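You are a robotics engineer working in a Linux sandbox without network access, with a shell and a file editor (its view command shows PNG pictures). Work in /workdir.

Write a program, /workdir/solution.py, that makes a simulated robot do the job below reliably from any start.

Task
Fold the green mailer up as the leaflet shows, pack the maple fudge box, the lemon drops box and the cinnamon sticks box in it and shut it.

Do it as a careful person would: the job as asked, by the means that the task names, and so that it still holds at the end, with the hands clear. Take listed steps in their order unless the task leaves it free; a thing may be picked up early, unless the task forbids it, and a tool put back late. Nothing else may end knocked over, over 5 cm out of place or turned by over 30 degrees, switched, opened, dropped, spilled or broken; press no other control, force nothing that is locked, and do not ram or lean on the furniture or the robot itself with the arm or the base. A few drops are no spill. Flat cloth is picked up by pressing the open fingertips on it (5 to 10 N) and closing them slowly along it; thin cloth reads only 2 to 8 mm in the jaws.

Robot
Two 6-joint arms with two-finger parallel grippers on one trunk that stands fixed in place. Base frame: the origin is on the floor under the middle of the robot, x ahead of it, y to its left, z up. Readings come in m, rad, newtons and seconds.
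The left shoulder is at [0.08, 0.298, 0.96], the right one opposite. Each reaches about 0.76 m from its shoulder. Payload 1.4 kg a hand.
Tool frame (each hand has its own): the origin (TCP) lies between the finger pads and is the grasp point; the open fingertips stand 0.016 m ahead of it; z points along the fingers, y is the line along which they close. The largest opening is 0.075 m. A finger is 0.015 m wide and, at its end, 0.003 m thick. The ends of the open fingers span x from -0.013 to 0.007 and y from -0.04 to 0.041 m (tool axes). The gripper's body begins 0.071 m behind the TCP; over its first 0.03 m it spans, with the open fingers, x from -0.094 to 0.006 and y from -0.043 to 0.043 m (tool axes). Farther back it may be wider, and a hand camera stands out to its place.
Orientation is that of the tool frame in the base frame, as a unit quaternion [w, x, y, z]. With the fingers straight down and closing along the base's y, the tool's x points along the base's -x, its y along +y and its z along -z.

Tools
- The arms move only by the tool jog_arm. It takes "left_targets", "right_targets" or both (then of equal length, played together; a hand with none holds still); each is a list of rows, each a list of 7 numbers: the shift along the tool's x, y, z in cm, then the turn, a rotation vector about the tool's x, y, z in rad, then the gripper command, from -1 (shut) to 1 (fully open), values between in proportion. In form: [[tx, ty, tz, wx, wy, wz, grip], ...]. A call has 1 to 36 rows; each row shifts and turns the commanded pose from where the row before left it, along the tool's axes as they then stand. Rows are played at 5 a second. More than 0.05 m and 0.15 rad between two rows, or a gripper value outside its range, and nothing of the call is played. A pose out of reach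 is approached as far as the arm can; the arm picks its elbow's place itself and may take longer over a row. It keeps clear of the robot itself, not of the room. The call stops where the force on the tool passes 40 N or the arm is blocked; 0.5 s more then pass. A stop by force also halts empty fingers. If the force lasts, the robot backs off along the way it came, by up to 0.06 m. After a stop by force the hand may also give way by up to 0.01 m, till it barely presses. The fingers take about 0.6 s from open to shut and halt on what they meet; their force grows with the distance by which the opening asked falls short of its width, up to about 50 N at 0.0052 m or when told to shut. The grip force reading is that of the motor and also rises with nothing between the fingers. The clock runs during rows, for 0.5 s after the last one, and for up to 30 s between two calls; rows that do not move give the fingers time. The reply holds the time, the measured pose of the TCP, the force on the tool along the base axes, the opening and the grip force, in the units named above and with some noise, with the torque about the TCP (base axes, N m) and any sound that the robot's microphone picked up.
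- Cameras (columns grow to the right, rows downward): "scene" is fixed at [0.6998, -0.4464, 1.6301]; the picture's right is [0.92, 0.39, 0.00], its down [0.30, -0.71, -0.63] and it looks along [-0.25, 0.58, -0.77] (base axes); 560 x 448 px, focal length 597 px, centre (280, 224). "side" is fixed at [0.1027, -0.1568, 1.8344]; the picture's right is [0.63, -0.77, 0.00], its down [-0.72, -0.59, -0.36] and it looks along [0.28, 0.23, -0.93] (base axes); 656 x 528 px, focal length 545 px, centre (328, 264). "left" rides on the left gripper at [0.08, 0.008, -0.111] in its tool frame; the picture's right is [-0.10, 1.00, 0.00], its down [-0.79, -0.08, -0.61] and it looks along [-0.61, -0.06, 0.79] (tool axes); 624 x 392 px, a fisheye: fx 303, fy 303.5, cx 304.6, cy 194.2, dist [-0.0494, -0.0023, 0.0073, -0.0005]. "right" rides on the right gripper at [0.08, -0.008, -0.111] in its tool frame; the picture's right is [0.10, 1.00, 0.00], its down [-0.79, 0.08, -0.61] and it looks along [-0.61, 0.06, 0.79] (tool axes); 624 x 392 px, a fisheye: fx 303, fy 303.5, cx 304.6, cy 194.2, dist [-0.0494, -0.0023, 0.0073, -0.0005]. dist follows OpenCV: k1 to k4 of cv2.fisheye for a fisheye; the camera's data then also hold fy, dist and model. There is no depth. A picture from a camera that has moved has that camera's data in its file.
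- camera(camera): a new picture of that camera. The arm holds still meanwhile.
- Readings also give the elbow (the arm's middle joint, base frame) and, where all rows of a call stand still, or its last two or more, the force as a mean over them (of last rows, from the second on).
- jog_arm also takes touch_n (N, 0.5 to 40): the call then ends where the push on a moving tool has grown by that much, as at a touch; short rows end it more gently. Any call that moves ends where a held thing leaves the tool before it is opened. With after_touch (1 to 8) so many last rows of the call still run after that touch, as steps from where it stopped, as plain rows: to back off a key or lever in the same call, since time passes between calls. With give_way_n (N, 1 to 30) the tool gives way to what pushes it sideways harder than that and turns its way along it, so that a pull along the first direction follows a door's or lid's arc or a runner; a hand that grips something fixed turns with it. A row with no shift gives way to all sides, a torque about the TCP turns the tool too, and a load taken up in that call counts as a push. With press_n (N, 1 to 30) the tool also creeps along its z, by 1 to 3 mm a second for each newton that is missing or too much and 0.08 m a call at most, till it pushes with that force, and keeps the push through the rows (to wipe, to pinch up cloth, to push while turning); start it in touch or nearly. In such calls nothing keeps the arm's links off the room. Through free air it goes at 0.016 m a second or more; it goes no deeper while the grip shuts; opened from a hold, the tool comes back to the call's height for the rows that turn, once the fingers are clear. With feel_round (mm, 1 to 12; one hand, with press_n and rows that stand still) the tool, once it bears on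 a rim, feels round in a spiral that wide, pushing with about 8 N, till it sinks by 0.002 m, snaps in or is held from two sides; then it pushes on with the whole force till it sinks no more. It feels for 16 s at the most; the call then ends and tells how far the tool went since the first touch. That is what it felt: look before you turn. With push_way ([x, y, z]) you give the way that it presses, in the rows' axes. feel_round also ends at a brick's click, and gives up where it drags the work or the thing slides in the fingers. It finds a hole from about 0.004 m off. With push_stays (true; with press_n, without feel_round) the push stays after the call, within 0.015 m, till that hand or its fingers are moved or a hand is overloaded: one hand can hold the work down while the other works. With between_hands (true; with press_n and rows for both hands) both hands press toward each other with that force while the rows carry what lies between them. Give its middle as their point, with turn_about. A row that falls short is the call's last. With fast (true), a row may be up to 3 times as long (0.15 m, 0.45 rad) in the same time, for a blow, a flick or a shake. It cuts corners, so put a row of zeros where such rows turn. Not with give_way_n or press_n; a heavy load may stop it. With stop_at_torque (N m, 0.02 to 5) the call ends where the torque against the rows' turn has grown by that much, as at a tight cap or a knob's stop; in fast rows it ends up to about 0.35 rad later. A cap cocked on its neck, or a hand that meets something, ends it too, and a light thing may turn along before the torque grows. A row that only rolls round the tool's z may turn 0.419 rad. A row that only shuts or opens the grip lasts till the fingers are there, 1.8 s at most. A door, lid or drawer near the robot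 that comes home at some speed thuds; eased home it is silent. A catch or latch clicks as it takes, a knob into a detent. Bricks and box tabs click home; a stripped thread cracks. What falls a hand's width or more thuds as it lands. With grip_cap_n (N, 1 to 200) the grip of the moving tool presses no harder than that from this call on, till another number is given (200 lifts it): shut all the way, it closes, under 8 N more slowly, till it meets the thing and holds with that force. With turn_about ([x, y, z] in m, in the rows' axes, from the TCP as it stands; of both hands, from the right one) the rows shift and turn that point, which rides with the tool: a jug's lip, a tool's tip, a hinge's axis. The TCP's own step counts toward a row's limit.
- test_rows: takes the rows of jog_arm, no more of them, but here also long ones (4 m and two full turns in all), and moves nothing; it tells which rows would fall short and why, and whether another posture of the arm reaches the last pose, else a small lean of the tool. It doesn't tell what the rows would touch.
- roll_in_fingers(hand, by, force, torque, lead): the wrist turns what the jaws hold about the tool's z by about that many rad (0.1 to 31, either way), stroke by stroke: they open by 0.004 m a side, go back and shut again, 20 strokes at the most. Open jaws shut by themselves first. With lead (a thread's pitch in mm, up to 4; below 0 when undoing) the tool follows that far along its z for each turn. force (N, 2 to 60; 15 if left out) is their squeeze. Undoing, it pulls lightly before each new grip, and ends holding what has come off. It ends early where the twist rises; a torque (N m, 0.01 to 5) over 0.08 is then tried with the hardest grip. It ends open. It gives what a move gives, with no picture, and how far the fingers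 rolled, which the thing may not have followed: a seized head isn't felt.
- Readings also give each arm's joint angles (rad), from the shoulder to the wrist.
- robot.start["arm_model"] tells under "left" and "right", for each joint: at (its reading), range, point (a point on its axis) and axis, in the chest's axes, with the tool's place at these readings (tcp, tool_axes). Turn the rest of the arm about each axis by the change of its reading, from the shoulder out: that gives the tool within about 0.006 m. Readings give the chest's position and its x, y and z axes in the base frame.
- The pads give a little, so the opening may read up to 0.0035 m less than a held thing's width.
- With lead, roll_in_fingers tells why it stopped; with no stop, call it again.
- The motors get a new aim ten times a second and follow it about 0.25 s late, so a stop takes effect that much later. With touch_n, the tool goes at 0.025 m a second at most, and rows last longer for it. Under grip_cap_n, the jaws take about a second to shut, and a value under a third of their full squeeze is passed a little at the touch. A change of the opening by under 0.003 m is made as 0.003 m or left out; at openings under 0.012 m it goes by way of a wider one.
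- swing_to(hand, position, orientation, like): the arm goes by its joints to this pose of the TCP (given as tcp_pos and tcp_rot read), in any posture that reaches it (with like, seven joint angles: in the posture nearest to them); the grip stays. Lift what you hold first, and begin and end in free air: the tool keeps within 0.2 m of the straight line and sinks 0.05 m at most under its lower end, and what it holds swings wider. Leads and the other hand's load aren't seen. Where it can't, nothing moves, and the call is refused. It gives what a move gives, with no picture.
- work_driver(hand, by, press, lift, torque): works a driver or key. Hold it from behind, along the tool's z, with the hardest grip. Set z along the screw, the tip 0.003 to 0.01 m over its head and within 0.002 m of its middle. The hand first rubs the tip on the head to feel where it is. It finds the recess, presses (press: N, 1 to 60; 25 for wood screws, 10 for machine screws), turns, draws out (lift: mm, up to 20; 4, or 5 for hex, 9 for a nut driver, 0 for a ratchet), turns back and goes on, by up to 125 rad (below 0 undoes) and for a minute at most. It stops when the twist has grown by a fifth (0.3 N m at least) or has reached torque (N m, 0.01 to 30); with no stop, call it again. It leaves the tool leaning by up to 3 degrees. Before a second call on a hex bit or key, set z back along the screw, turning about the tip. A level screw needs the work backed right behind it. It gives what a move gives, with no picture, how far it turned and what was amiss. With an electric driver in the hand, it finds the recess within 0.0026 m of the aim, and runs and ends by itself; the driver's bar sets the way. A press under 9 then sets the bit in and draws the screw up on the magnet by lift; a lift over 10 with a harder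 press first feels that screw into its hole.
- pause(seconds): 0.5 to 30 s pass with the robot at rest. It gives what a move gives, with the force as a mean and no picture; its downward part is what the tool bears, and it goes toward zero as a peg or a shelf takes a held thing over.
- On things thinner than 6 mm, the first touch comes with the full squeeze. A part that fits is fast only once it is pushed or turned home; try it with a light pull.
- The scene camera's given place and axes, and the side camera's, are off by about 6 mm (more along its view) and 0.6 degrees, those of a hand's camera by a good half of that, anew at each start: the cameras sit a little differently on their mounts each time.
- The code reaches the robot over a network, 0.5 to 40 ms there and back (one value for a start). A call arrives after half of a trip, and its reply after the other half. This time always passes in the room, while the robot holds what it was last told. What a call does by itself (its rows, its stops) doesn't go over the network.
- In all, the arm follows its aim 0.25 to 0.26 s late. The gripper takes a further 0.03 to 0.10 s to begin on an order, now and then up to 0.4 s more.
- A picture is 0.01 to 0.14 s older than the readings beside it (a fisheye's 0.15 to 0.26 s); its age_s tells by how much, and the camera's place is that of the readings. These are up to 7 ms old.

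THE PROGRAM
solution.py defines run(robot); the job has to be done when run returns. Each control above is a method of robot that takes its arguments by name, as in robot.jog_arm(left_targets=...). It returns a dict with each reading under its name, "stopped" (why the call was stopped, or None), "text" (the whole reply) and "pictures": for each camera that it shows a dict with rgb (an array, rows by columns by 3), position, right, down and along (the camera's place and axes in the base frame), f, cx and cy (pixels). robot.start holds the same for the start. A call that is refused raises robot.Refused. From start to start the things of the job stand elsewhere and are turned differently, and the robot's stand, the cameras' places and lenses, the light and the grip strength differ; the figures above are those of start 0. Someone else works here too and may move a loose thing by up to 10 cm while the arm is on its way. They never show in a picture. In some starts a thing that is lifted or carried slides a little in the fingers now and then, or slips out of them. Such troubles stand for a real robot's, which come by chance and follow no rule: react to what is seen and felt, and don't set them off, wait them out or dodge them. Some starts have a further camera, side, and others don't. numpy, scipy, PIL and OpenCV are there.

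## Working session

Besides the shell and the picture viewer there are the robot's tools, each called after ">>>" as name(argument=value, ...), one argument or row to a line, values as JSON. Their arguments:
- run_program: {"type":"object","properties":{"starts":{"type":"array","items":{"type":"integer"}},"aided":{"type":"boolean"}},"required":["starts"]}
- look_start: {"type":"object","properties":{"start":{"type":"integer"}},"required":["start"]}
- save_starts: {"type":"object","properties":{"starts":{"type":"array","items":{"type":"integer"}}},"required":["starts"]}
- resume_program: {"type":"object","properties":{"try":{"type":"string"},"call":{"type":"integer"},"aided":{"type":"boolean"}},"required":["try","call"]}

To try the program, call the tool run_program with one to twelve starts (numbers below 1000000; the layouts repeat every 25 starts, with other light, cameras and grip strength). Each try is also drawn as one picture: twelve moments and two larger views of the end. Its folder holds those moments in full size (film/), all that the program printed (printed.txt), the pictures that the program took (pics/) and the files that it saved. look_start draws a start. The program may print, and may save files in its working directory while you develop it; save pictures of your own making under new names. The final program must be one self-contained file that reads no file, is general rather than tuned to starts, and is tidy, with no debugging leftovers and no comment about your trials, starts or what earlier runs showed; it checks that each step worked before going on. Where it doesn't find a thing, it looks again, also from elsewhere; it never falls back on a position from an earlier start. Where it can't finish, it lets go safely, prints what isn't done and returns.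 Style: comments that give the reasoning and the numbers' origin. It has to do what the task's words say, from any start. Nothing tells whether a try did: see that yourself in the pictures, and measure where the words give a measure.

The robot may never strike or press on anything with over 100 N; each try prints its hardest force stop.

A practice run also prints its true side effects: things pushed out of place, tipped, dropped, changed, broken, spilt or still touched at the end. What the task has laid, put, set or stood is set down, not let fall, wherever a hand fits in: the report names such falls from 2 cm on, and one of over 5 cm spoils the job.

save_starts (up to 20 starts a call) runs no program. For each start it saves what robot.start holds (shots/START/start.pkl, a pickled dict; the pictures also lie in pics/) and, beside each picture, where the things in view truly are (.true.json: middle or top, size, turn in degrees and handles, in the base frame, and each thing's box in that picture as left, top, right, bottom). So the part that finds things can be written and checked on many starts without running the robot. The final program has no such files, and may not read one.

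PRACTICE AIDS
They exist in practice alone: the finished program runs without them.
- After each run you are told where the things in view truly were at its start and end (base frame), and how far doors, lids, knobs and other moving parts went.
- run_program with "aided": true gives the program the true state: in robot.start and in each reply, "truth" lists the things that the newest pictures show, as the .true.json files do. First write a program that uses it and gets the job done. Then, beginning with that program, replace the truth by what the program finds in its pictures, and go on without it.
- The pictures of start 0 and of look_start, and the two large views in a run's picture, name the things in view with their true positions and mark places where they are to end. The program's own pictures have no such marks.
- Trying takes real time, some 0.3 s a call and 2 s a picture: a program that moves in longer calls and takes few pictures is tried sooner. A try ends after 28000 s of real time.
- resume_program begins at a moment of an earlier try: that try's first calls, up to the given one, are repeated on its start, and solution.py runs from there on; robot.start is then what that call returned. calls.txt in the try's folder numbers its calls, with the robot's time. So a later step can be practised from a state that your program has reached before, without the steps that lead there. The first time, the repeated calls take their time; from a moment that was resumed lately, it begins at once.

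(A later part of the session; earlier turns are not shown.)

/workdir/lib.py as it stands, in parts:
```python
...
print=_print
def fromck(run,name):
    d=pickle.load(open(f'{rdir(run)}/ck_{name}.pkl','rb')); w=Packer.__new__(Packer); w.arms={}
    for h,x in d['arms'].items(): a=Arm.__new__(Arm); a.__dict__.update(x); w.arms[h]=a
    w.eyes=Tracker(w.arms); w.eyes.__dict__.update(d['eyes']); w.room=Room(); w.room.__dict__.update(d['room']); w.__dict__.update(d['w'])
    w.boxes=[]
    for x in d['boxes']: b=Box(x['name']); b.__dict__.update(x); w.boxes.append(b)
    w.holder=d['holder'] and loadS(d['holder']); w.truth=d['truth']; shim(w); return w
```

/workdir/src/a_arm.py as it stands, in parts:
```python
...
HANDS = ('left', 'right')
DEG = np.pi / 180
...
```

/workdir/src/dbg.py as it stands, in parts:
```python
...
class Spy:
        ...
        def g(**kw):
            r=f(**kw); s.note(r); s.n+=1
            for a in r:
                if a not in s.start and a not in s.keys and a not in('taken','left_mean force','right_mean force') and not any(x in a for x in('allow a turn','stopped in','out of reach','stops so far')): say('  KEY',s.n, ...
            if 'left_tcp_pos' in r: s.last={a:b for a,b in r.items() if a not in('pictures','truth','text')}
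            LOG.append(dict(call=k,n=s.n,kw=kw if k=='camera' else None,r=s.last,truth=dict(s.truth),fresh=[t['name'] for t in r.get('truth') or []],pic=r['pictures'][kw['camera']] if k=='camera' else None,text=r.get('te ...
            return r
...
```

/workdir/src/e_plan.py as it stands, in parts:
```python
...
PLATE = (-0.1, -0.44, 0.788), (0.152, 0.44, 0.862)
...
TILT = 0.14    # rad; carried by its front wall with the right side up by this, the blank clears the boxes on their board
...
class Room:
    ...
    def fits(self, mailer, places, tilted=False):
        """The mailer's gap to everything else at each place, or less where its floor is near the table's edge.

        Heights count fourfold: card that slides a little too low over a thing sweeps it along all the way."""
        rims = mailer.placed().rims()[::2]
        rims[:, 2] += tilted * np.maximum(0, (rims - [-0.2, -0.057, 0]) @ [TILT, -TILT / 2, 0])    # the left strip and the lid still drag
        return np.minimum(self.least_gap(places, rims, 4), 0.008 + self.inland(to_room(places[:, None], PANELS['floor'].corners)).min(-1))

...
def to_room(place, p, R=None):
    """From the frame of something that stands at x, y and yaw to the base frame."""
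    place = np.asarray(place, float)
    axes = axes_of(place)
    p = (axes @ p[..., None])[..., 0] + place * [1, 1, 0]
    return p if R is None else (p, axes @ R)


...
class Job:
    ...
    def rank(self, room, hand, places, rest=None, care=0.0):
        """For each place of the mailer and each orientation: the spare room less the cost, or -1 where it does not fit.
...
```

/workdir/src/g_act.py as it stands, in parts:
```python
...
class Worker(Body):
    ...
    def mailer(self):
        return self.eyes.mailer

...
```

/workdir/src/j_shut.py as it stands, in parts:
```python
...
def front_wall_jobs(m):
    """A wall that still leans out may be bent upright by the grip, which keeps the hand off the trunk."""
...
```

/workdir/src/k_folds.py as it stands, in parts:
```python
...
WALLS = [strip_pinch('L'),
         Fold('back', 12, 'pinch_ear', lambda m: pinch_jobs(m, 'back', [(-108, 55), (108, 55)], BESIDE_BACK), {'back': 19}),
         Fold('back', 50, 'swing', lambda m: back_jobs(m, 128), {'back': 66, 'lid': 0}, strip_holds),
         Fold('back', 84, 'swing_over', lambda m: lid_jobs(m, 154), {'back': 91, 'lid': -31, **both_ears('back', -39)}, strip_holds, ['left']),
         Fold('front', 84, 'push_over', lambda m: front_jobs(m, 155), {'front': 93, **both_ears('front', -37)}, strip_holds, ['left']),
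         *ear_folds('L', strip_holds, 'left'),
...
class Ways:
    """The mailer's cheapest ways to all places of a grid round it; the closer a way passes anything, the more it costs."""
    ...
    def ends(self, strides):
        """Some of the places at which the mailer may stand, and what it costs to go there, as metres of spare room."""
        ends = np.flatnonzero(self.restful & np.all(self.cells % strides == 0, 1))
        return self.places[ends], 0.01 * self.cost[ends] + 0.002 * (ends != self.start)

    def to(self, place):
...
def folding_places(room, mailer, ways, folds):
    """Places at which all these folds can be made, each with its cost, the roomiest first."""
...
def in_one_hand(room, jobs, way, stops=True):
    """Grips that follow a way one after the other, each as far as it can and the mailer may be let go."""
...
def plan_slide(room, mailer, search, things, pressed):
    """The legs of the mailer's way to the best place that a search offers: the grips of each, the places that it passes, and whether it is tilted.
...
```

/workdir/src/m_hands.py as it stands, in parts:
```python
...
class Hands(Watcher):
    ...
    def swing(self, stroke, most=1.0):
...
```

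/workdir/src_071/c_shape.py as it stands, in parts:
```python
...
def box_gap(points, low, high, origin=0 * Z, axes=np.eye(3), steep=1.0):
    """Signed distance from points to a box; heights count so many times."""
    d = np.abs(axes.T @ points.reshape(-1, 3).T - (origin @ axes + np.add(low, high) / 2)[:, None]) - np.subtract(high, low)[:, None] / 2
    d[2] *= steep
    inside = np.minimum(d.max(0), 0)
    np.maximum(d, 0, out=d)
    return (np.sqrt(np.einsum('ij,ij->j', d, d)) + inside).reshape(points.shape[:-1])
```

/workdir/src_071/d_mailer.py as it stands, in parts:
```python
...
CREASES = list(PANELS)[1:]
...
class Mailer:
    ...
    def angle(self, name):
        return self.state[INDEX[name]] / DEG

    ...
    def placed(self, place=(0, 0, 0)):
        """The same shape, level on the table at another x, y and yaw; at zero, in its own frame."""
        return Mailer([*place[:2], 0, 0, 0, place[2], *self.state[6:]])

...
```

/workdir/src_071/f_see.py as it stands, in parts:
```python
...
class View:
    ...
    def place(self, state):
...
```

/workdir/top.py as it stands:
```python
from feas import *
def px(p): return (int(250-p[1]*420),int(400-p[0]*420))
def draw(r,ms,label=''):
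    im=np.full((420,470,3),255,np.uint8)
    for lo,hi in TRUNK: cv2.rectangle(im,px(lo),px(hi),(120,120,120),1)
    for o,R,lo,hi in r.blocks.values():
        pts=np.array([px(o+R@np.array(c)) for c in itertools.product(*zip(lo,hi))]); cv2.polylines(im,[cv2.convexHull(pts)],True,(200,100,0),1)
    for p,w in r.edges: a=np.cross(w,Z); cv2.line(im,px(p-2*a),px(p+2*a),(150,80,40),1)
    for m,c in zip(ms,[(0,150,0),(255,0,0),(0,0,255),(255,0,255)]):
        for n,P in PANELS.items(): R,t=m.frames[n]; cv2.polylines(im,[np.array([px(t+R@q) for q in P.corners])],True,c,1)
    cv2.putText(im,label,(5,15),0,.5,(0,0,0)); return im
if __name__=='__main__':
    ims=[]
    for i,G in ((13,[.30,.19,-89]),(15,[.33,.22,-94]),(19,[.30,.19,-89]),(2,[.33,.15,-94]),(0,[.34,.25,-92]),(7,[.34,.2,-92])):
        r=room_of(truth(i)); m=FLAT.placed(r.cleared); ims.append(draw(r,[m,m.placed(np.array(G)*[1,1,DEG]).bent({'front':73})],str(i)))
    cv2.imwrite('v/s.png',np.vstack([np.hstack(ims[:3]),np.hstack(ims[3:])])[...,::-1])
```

>>> resume_program(
  try="071_start52",
  call=166,
  aided=true,
)

```text
start 52: the program ran to its end; ended at 317 s after 2 calls; force stops 0; side effects: none; picture: runs/072_start52/film.png
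truly, at the start (base frame, m): green mailer middle [0.242, 0.212, 0.751], turned -25.0 degrees; maple fudge box middle [0.44, -0.098, 0.774], turned -45.0 degrees; green mailer inside top [0.244, 0.216, 0.753], turned -25.0 degrees; lemon drops box middle [0.502, -0.035, 0.774], turned -45.0 degrees; cinnamon sticks box middle [0.564, 0.027, 0.774], turned -45.0 degrees; green mailer right back ear middle [0.385, 0.245, 0.751], turned to 0.0 degrees (shut 90.0, open 0.0); green mailer right lid wing middle [0.418, 0.331, 0.751], turned to 0.0 degrees (shut 90.0, open 0.0); green mailer back wall middle [0.282, 0.296, 0.751], turned to -0.0 degrees (shut 90.0, open 0.0); green mailer lid middle [0.32, 0.378, 0.751], turned to -0.0 degrees (shut 90.0, open 0.0); green mailer right outer wall middle [0.359, 0.157, 0.751], turned to -0.0 degrees (shut 90.0, open 0.0); green mailer right wall top middle [0.394, 0.141, 0.751], turned to 0.0 degrees (shut 90.0, open 0.0); green mailer right inner wall middle [0.429, 0.125, 0.751], turned to 0.0 degrees (shut 90.0, open 0.0); green mailer tuck flap middle [0.357, 0.456, 0.751], turned to -0.0 degrees (shut 90.0, open 0.0); green mailer left back ear middle [0.177, 0.344, 0.751], turned to 0.0 degrees (shut 90.0, open 0.0); green mailer left lid wing middle [0.222, 0.423, 0.751], turned to 0.0 degrees (shut 90.0, open 0.0); mailer leaflet middle [0.553, 0.485, 0.883], turned -44.0 degrees
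truly, at the end (base frame, m): green mailer middle [0.326, 0.181, 0.752], turned -2.0 degrees; maple fudge box middle [0.44, -0.098, 0.774], turned -45.0 degrees; green mailer inside top [0.326, 0.185, 0.753], turned -2.0 degrees; lemon drops box middle [0.502, -0.035, 0.774], turned -45.0 degrees; cinnamon sticks box middle [0.564, 0.027, 0.774], turned -45.0 degrees; green mailer tuck flap middle [0.335, 0.45, 0.752], turned to 0.2 degrees (shut 90.0, open 0.0); green mailer left lid wing middle [0.224, 0.366, 0.752], turned to 0.1 degrees (shut 90.0, open 0.0); green mailer lid middle [0.332, 0.363, 0.752], turned to -0.0 degrees (shut 90.0, open 0.0); green mailer left back ear middle [0.214, 0.275, 0.752], turned to 0.1 degrees (shut 90.0, open 0.0); mailer leaflet middle [0.553, 0.485, 0.883], turned -44.0 degrees; green mailer back wall middle [0.329, 0.273, 0.752], turned to -0.0 degrees (shut 90.0, open 0.0); green mailer right lid wing middle [0.44, 0.359, 0.752], turned to 0.2 degrees (shut 90.0, open 0.0)
truly, parts that move: green mailer right back ear turns from 90 (shut) to 0 (open) degrees: 0 at the start, 0 to 0.2 on the way, 0.2 at the end; green mailer right lid wing turns from 90 (shut) to 0 (open) degrees: 0 at the start, 0 to 0.2 on the way, 0.2 at the end; green mailer back wall turns from 90 (shut) to 0 (open) degrees: -0 at the start, -0.4 to 2.9 on the way, -0 at the end; green mailer lid turns from 90 (shut) to 0 (open) degrees: -0 at the start, -0 to -0 on the way, -0 at the end; green mailer right outer wall turns from 90 (shut) to 0 (open) degrees: -0 at the start, -0.1 to 0.5 on the way, 0.1 at the end; green mailer right wall top turns from 90 (shut) to 0 (open) degrees: 0 at the start, -1.5 to 4.7 on the way, -0.8 at the end; green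 mailer right inner wall turns from 90 (shut) to 0 (open) degrees: 0 at the start, 0 to 49.7 on the way, 23.9 at the end; green mailer tuck flap turns from 90 (shut) to 0 (open) degrees: -0 at the start, -0 to 0.2 on the way, 0.2 at the end
FAILED there is no place at which the inner L can be folded
calls 168 wall 233 cpu 37
```

```bash
cd /workdir && cat > t52.py <<'E'
from top import *
w=fromck(sys.argv[1],sys.argv[2]); r,m=w.room,w.mailer; print((m.place*[1,1,1/DEG]).round(3),{n:round(m.angle(n)) for n in CREASES if abs(m.angle(n))>3})
jobs=[j for j in front_wall_jobs(m.placed()) if len(j.kept)]; ims=[]; F=WALLS[int(sys.argv[3]):]
import lib; lib.GRAZE=0.04
W=Ways(r,m,jobs,True,True); P,c=W.ends(2); print({round(y/DEG):int((P[:,2]==y).sum()) for y in np.unique(P[:,2])},r.fits(m,m.place[None]))
for n in (5,1):
  for c,q in itertools.islice(folding_places(r,m,W,F[:n]),1):
    way=W.to(q); g=r.fits(m,way,True); k=g.argmin(); mm=m.placed(way[k]); print(n,(q*[1,1,1/DEG]).round(2),(g*1000).round(),(way[k]*[1,1,1/DEG]).round(2))
    rims=m.placed().rims(); rims[:,2]+=np.maximum(0,(rims-[-0.2,-0.057,0])@[TILT,-TILT/2,0]); own=rims; rims=to_room(way[k],rims)
    print('   ',{n:(round(1000*(x:=box_gap(rims,b[2],b[3],b[0],b[1],4)).min()),(own[x.argmin()]*1000).round().tolist()) for n,b in {**r.blocks,'plate':(0*Z,np.eye(3),*PLATE)}.items()})
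    print('   ',(np.max([j.rank(r,h,way).max(1) for j in jobs for h in HANDS],0)*1000).clip(-9).round(),(r.fits(m,way)*1000).round())
    ims.append(draw(r,[m,mm,m.placed(q)],str(n)))
ims.append(draw(r,[m]))
cv2.imwrite('v/s.png',np.hstack(ims[:3])[...,::-1])
E
OMP_NUM_THREADS=1 python t52.py 71:52 A 0
```

```text
[0.312 0.187 -1.253] {'front': 68, 'inner R': 24}
{-97: 1, -81: 1, -73: 1, -1: 1, 7: 11} [0.001848]
1 [0.27 0.25 -97.25] [8 15 21 26 29 29 29 28 28 29 26 25 25 24 23 21 20 20 17 13 10 8 7 7 5 8 9 9 9 10 14 13 12 10] [0.28 0.16 -69.25]
    {'leaflet': (10, [-66.0, 300.0, 751.0]), 'board': (36, [103.0, 224.0, 774.0]), 'maple fudge': (113, [143.0, 109.0, 787.0]), 'lemon drops': (36, [143.0, 109.0, 787.0]), 'cinnamon sticks': (5, [144.0, 203.0, 781.0]), 'L': (346, [-241.0, -51.0, 751.0]), 'R': (249, [235.0, 51.0, 831.0]), 'plate': (9, [-143.0, -76.0, 810.0])}
    [11 12 12 12 12 12 12 12 12 12 11 11 11 12 12 12 12 11 11 10 8 7 6 1 0 2 2 0 -1 -1 -2 -1 -2 -4] [2 9 9 3 -1 -8 -18 -21 -35 -50 -50 -54 -62 -62 -62 -62 -61 -53 -49 -34 -23 -31 -19 -18 -19 -15 -14 -13 -14 -12 -8 -2 6 10]
```

```bash
cd /workdir && cat >> t52.py <<'E'
print((way[::3]*[1,1,1/DEG]).round(2).tolist())
for j in jobs:
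  for h in HANDS:
    R=j.rank(r,h,way)>-1
    for k in np.argsort(-R.sum(0))[:2]:
        if R[:,k].any(): print(h,(j.steps[-1].point*1000).round(),round(j.steps[-1].mailer.angle('front')),(j.steps[-1].swing@j.options[k])[:,2].round(2),''.join('#' if x else '.' for x in R[:,k]))
E
OMP_NUM_THREADS=1 python t52.py 71:52 A 0 | tail -n +6
```

```text
[[0.31, 0.19, -1.25], [0.32, 0.17, 2.68], [0.32, 0.14, 0.87], [0.33, 0.11, -9.25], [0.34, 0.08, -21.25], [0.34, 0.08, -33.25], [0.32, 0.1, -45.25], [0.3, 0.13, -57.25], [0.28, 0.16, -69.25], [0.28, 0.19, -81.25], [0.28, 0.22, -91.82], [0.27, 0.25, -97.25]]
left [-50 -78 805] 68 [0 0.38 -0.93] ##################................
left [-50 -78 805] 68 [-0.17 0.37 -0.91] ##########..#######...............
right [-50 -78 805] 68 [-0.17 0.37 -0.91] ###################...............
right [-50 -78 805] 68 [-0.34 0.35 -0.87] ###################...............
left [-50 -55 809] 92 [0 -0.03 -1] #########....##########......###..
left [-50 -55 809] 92 [-0.34 -0.03 -0.94] #########....############....#....
right [-50 -55 809] 92 [0 -0.03 -1] #########....########.............
right [-50 -55 809] 92 [-0.17 -0.03 -0.98] .....####....########.............
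left [50 -78 805] 68 [0.17 0.37 -0.91] ######################............
left [50 -78 805] 68 [0.34 0.35 -0.87] ###################...............
right [50 -78 805] 68 [-0.17 0.37 -0.91] ######################............
right [50 -78 805] 68 [0 0.38 -0.93] #####################.............
left [50 -55 809] 92 [0 -0.03 -1] #########....#################....
left [50 -55 809] 92 [0.17 -0.03 -0.98] #########....#################....
right [50 -55 809] 92 [0.5 -0.03 -0.87] #########....#######..............
right [50 -55 809] 92 [0.34 -0.03 -0.94] ..#######....########.............
```

View /workdir/v/s.png

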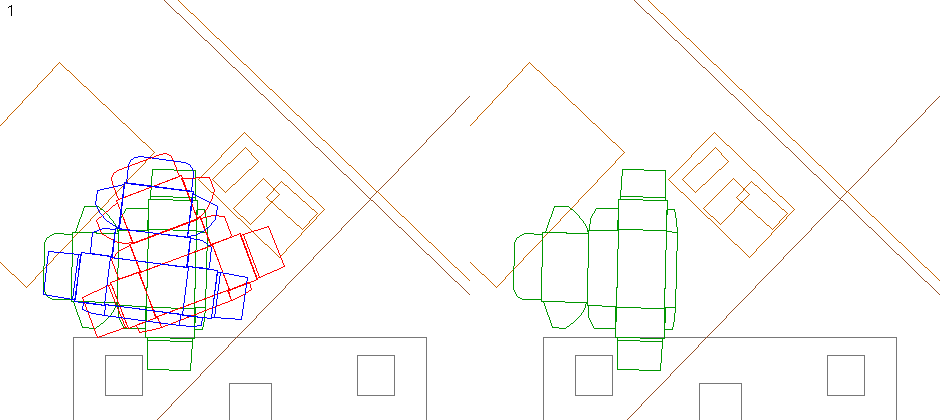

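```bash
cd /workdir && cat > t57.py <<'E'
from top import *
w=fromck(sys.argv[1],sys.argv[2]); r,m=w.room,w.mailer
jobs=[j for j in front_wall_jobs(m.placed()) if len(j.kept)]
W=Ways(r,m,jobs,True,True); P,c=W.ends(2); print({round(y/DEG):int((P[:,2]==y).sum()) for y in np.unique(P[:,2])})
P,c=W.ends(1); print({round(y/DEG):int((P[:,2]==y).sum()) for y in np.unique(P[:,2])})
for c,q in itertools.islice(folding_places(r,m,W,WALLS[:1]),3):
    way=W.to(q); print(c,q,len(way),r.fits(m,way,True).min())
    stops=(r.fits(m,way)>0)|(np.arange(len(way))==len(way)-1); print(in_one_hand(r,jobs,way,stops) is not None)
print(plan_slide(r,m,folding_places,WALLS[:1],False) is not None)
E
OMP_NUM_THREADS=1 python t57.py 71:52 A; cat runs/072_start52/notes.txt
```

```text
{-97: 1, -81: 1, -73: 1, -1: 1, 7: 11}
{-101: 4, -97: 5, -93: 1, -81: 1, -77: 1, -73: 1, -1: 6, 3: 16, 7: 46, 11: 86}
0.024787663484724803 [0.2716 0.2467 -1.697] 34 0.005312411656666241
False
False
CKPT A call 166 clock 274.6 wall 182
FAILED there is no place at which the inner L can be folded
calls 168 wall 233 cpu 37
```

```bash
cd /workdir && cat >> t57.py <<'E'
R=jobs[0].rank(r,'left',way); 
for j in jobs:
  for h in HANDS:
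    R=j.rank(r,h,way); k=(R>-1).sum(0).argmax(); print(h,''.join('#' if x else '.' for x in R[:,k]>-1))
print(stops*1)
E
OMP_NUM_THREADS=1 python t57.py 71:52 A | tail -9
```

```text
left ##################................
right ###################...............
left #########....#########........####
right #########....########.............
left ######################............
right ######################............
left #########....#################....
right #########....#######..............
[1 1 1 1 0 0 0 0 0 0 0 0 0 0 0 0 0 0 0 0 0 0 0 0 0 0 0 0 0 0 0 0 1 1]
```

```bash
cd /workdir && grep -n -A14 "^def in_one_hand" src/k_folds.py; cat >> t57.py <<'E'
R=jobs[0].rank(r,'left',way); k=(R>-1).sum(0).argmax(); print((R[:,k]*1000).round(1))
E
OMP_NUM_THREADS=1 python t57.py 71:52 A | tail -2
```

```text
155:def in_one_hand(room, jobs, way, stops=True):
156-    """Grips that follow a way one after the other, each as far as it can and the mailer may be let go."""
157-    ranks, legs, at = [(job, hand, job.rank(room, hand, way)) for job in jobs for hand in HANDS], [], 0
158-    counts = np.arange(1, len(way) + 1) * stops
159-    while at < len(way) - 1:
160-        end, score, k, job, hand = max(((counts[at:][worst > -1].max(initial=0), worst[worst > -1].min(initial=1), k, job, hand) for job, hand, rank in ranks
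161-                                        for k, worst in enumerate(np.minimum.accumulate(rank[at:]).T)), key=lambda found: found[:2])
162-        if end < at + 2:
163-            return None
164-        legs.append(([Stroke(job, hand, k, score, way[at])], way[at + 1:end]))
165-        at = end - 1
166-    return legs
167-
168-
169-def in_both_hands(room, jobs, way):
[1 1 1 1 0 0 0 0 0 0 0 0 0 0 0 0 0 0 0 0 0 0 0 0 0 0 0 0 0 0 0 0 1 1]
[11.4 12 12 12 12 12 12 12 12 12 11.1 9.2 7.2 5.7 4.7 4 3.9 4.6 -1000 -1000 -1000 -1000 -1000 -1000 -1000 -1000 -1000 -1000 -1000 -1000 -1000 -1000 -1000 -1000]
```

```bash
cd /workdir && cat >> t57.py <<'E'
for _ in range(3): R=jobs[0].rank(r,'left',way); print((R>-1).sum(0))
E
OMP_NUM_THREADS=1 python t57.py 71:52 A | tail -14; sed -n 62,111p src/a_arm.py
```

```text
False
left ##################................
right ###################...............
left #########....#########........####
right #########....########.............
left ######################............
right ######################............
left #########....#################....
right #########....#######..............
[1 1 1 1 0 0 0 0 0 0 0 0 0 0 0 0 0 0 0 0 0 0 0 0 0 0 0 0 0 0 0 0 1 1]
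[11.4 12 12 12 12 12 12 12 12 12 11.1 9.2 7.2 5.7 4.7 4 3.9 4.6 -1000 -1000 -1000 -1000 -1000 -1000 -1000 -1000 -1000 -1000 -1000 -1000 -1000 -1000 -1000 -1000]
[ 0  0  0  0  0 18 17  7  0  1  0  0  0]
[ 0  0  0  0  0 18 17  7  0  1  0  0  0]
[ 0  0  0  0  0 18 17  7  0  1  0  0  0]

def forward(hand, q):
    """TCP, tool axes, and each joint's place and axis, for any stack of joint vectors."""
    q = np.asarray(q, float)
    az, sh, el, pitch, lean, roll = (q[..., i, None] for i in range(6))
    out = np.cos(az) * X + np.sin(az) * Y
    across = np.cos(az) * Y - np.sin(az) * X

    def link(a):
        return np.sin(a) * out + np.cos(a) * Z
    p0 = BASE[hand] + 0 * out
    p1 = p0 + SHOULDER * out
    p2 = p1 + UPPER * link(sh)
    p3 = p2 + FORE * link(sh + el - BEND)
    d, hinge = link(sh + el + pitch), link(sh + el + pitch - np.pi / 2)
    p4 = p3 + WRIST * d
    z = np.cos(lean) * d + np.sin(lean) * across
    x = np.sin(roll) * np.cross(z, hinge) - np.cos(roll) * hinge
    R = np.stack([x, np.cross(z, x), z], -1)
    return (p4 + R @ TCP_OFF, R, np.stack([p0, p1, p2, p3, p4, p4], -2),
            np.stack([Z + 0 * out, across, across, across, hinge, -z], -2))


def inverse(hand, p, R):
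    """Joint vectors for tool poses; out of reach, the elbow falls below its range."""
    x, z = R[..., 0], R[..., 2]
    w = p - R @ TCP_OFF - BASE[hand]
    az = np.arctan2(w[..., 1], w[..., 0])
    out = np.stack([np.cos(az), np.sin(az), 0 * az], -1)
    lean = np.arcsin(np.clip(dot(z, np.cross(Z, out)), -1, 1))
    total = np.arctan2(dot(z, out), z[..., 2]) % (2 * np.pi)
    hinge = np.sin(total)[..., None] * Z - np.cos(total)[..., None] * out
    roll = np.arctan2(dot(x, np.cross(z, hinge)), -dot(x, hinge))
    r = dot(w, out) - WRIST * np.sin(total) - SHOULDER
    h = w[..., 2] - WRIST * np.cos(total)
    bend = np.arccos(np.clip((r * r + h * h - UPPER ** 2 - FORE ** 2) / (2 * UPPER * FORE), -1, 1))
    sh = np.arctan2(r, h) - np.arctan2(FORE * np.sin(bend), UPPER + FORE * np.cos(bend))
    return np.stack([az, sh, bend + BEND, total - sh - bend - BEND, lean, roll], -1)


def jacobian(hand, q):
    p, _, at, axes = forward(hand, q)
    return np.swapaxes(np.concatenate([np.cross(axes, p[..., None, :] - at), axes], -1), -1, -2)


def wrist_lever(hand, q):
    """The longest lever that an upright force at the fingertips has on a wrist joint."""
    p, R, at, axes = forward(hand, q)
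    return np.abs(np.cross(axes, (p + 0.016 * R[..., 2])[..., None, :] - at)[..., 3:, 2]).max(-1)
```

```bash
cd /workdir && cat >> t57.py <<'E'
print('---')
for j in jobs:
  for h in HANDS:
    R=j.rank(r,h,way); print(h,R.shape,(R>-1).sum(0))
E
OMP_NUM_THREADS=1 python t57.py 71:52 A | tail -9; OMP_NUM_THREADS=1 python t57.py 71:52 A | head -8
```

```text
---
left (34, 13) [ 0  0  0  0  0 18 17  7  0  1  0  0  0]
right (34, 13) [ 0  0  0  0  0 14 19 19  0  0  0  0  2]
left (34, 13) [ 0  1  3  4 22 22 21 22  4  3  3  2  0]
right (34, 13) [ 0  0  0  0 11 17 12 10  0  0  8  9 10]
left (34, 13) [18 19 22 13  5  0  0  0  0  0  0  0  0]
right (34, 13) [17 18 20 21 22  9  8  6  6  6  5  5  5]
left (34, 13) [21 22 26 26 26  0  0  0  0  0  0  0  0]
right (34, 13) [16 15 12 10 10 10 10 10 13 15 14 13 12]
{-97: 1, -81: 1, -73: 1, -1: 1, 7: 11}
{-101: 4, -97: 5, -93: 1, -81: 1, -77: 1, -73: 1, -1: 6, 3: 16, 7: 46, 11: 86}
0.024787663484724803 [0.2716 0.2467 -1.697] 34 0.005312411656666241
False
False
left ##################................
right ###################...............
left #########....#########........####
```

```bash
cd /workdir && wc -l src/*.py && cat mk.sh mkt.sh
```

```text
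   122 src/a_arm.py
   179 src/b_move.py
    53 src/c_shape.py
   120 src/d_mailer.py
   145 src/dbg.py
   355 src/e_plan.py
   414 src/f_see.py
   125 src/f_things.py
   130 src/g_act.py
   213 src/h_jobs.py
   111 src/i_pack.py
    94 src/j_shut.py
   210 src/k_folds.py
   199 src/l_watch.py
   380 src/m_hands.py
   167 src/n_job.py
  3017 total
# usage: mk.sh exp.py [run:start/ckpt ...]
cd /workdir; cat src/[a-w]_*.py src/dbg.py $1 > solution.py; shift
for s in "$@"; do D=$(python -c "from sheet import rdir;print(rdir('${s%/*}'))"); echo "CK.append('$(base64 -w0 $D/ck_${s#*/}.pkl)')" >> solution.py; echo $(basename $D) $(grep "CKPT ${s#*/} " $D/notes.txt); done
python -c "import ast;ast.parse(open('solution.py').read())"
# usage: mkt.sh UNTIL [run:start/ckpt ...]
cd /workdir; (cat x_run.py; echo "def main(w): whole(w,'$1')") > x_t.py; shift; sh mk.sh x_t.py "$@"
```

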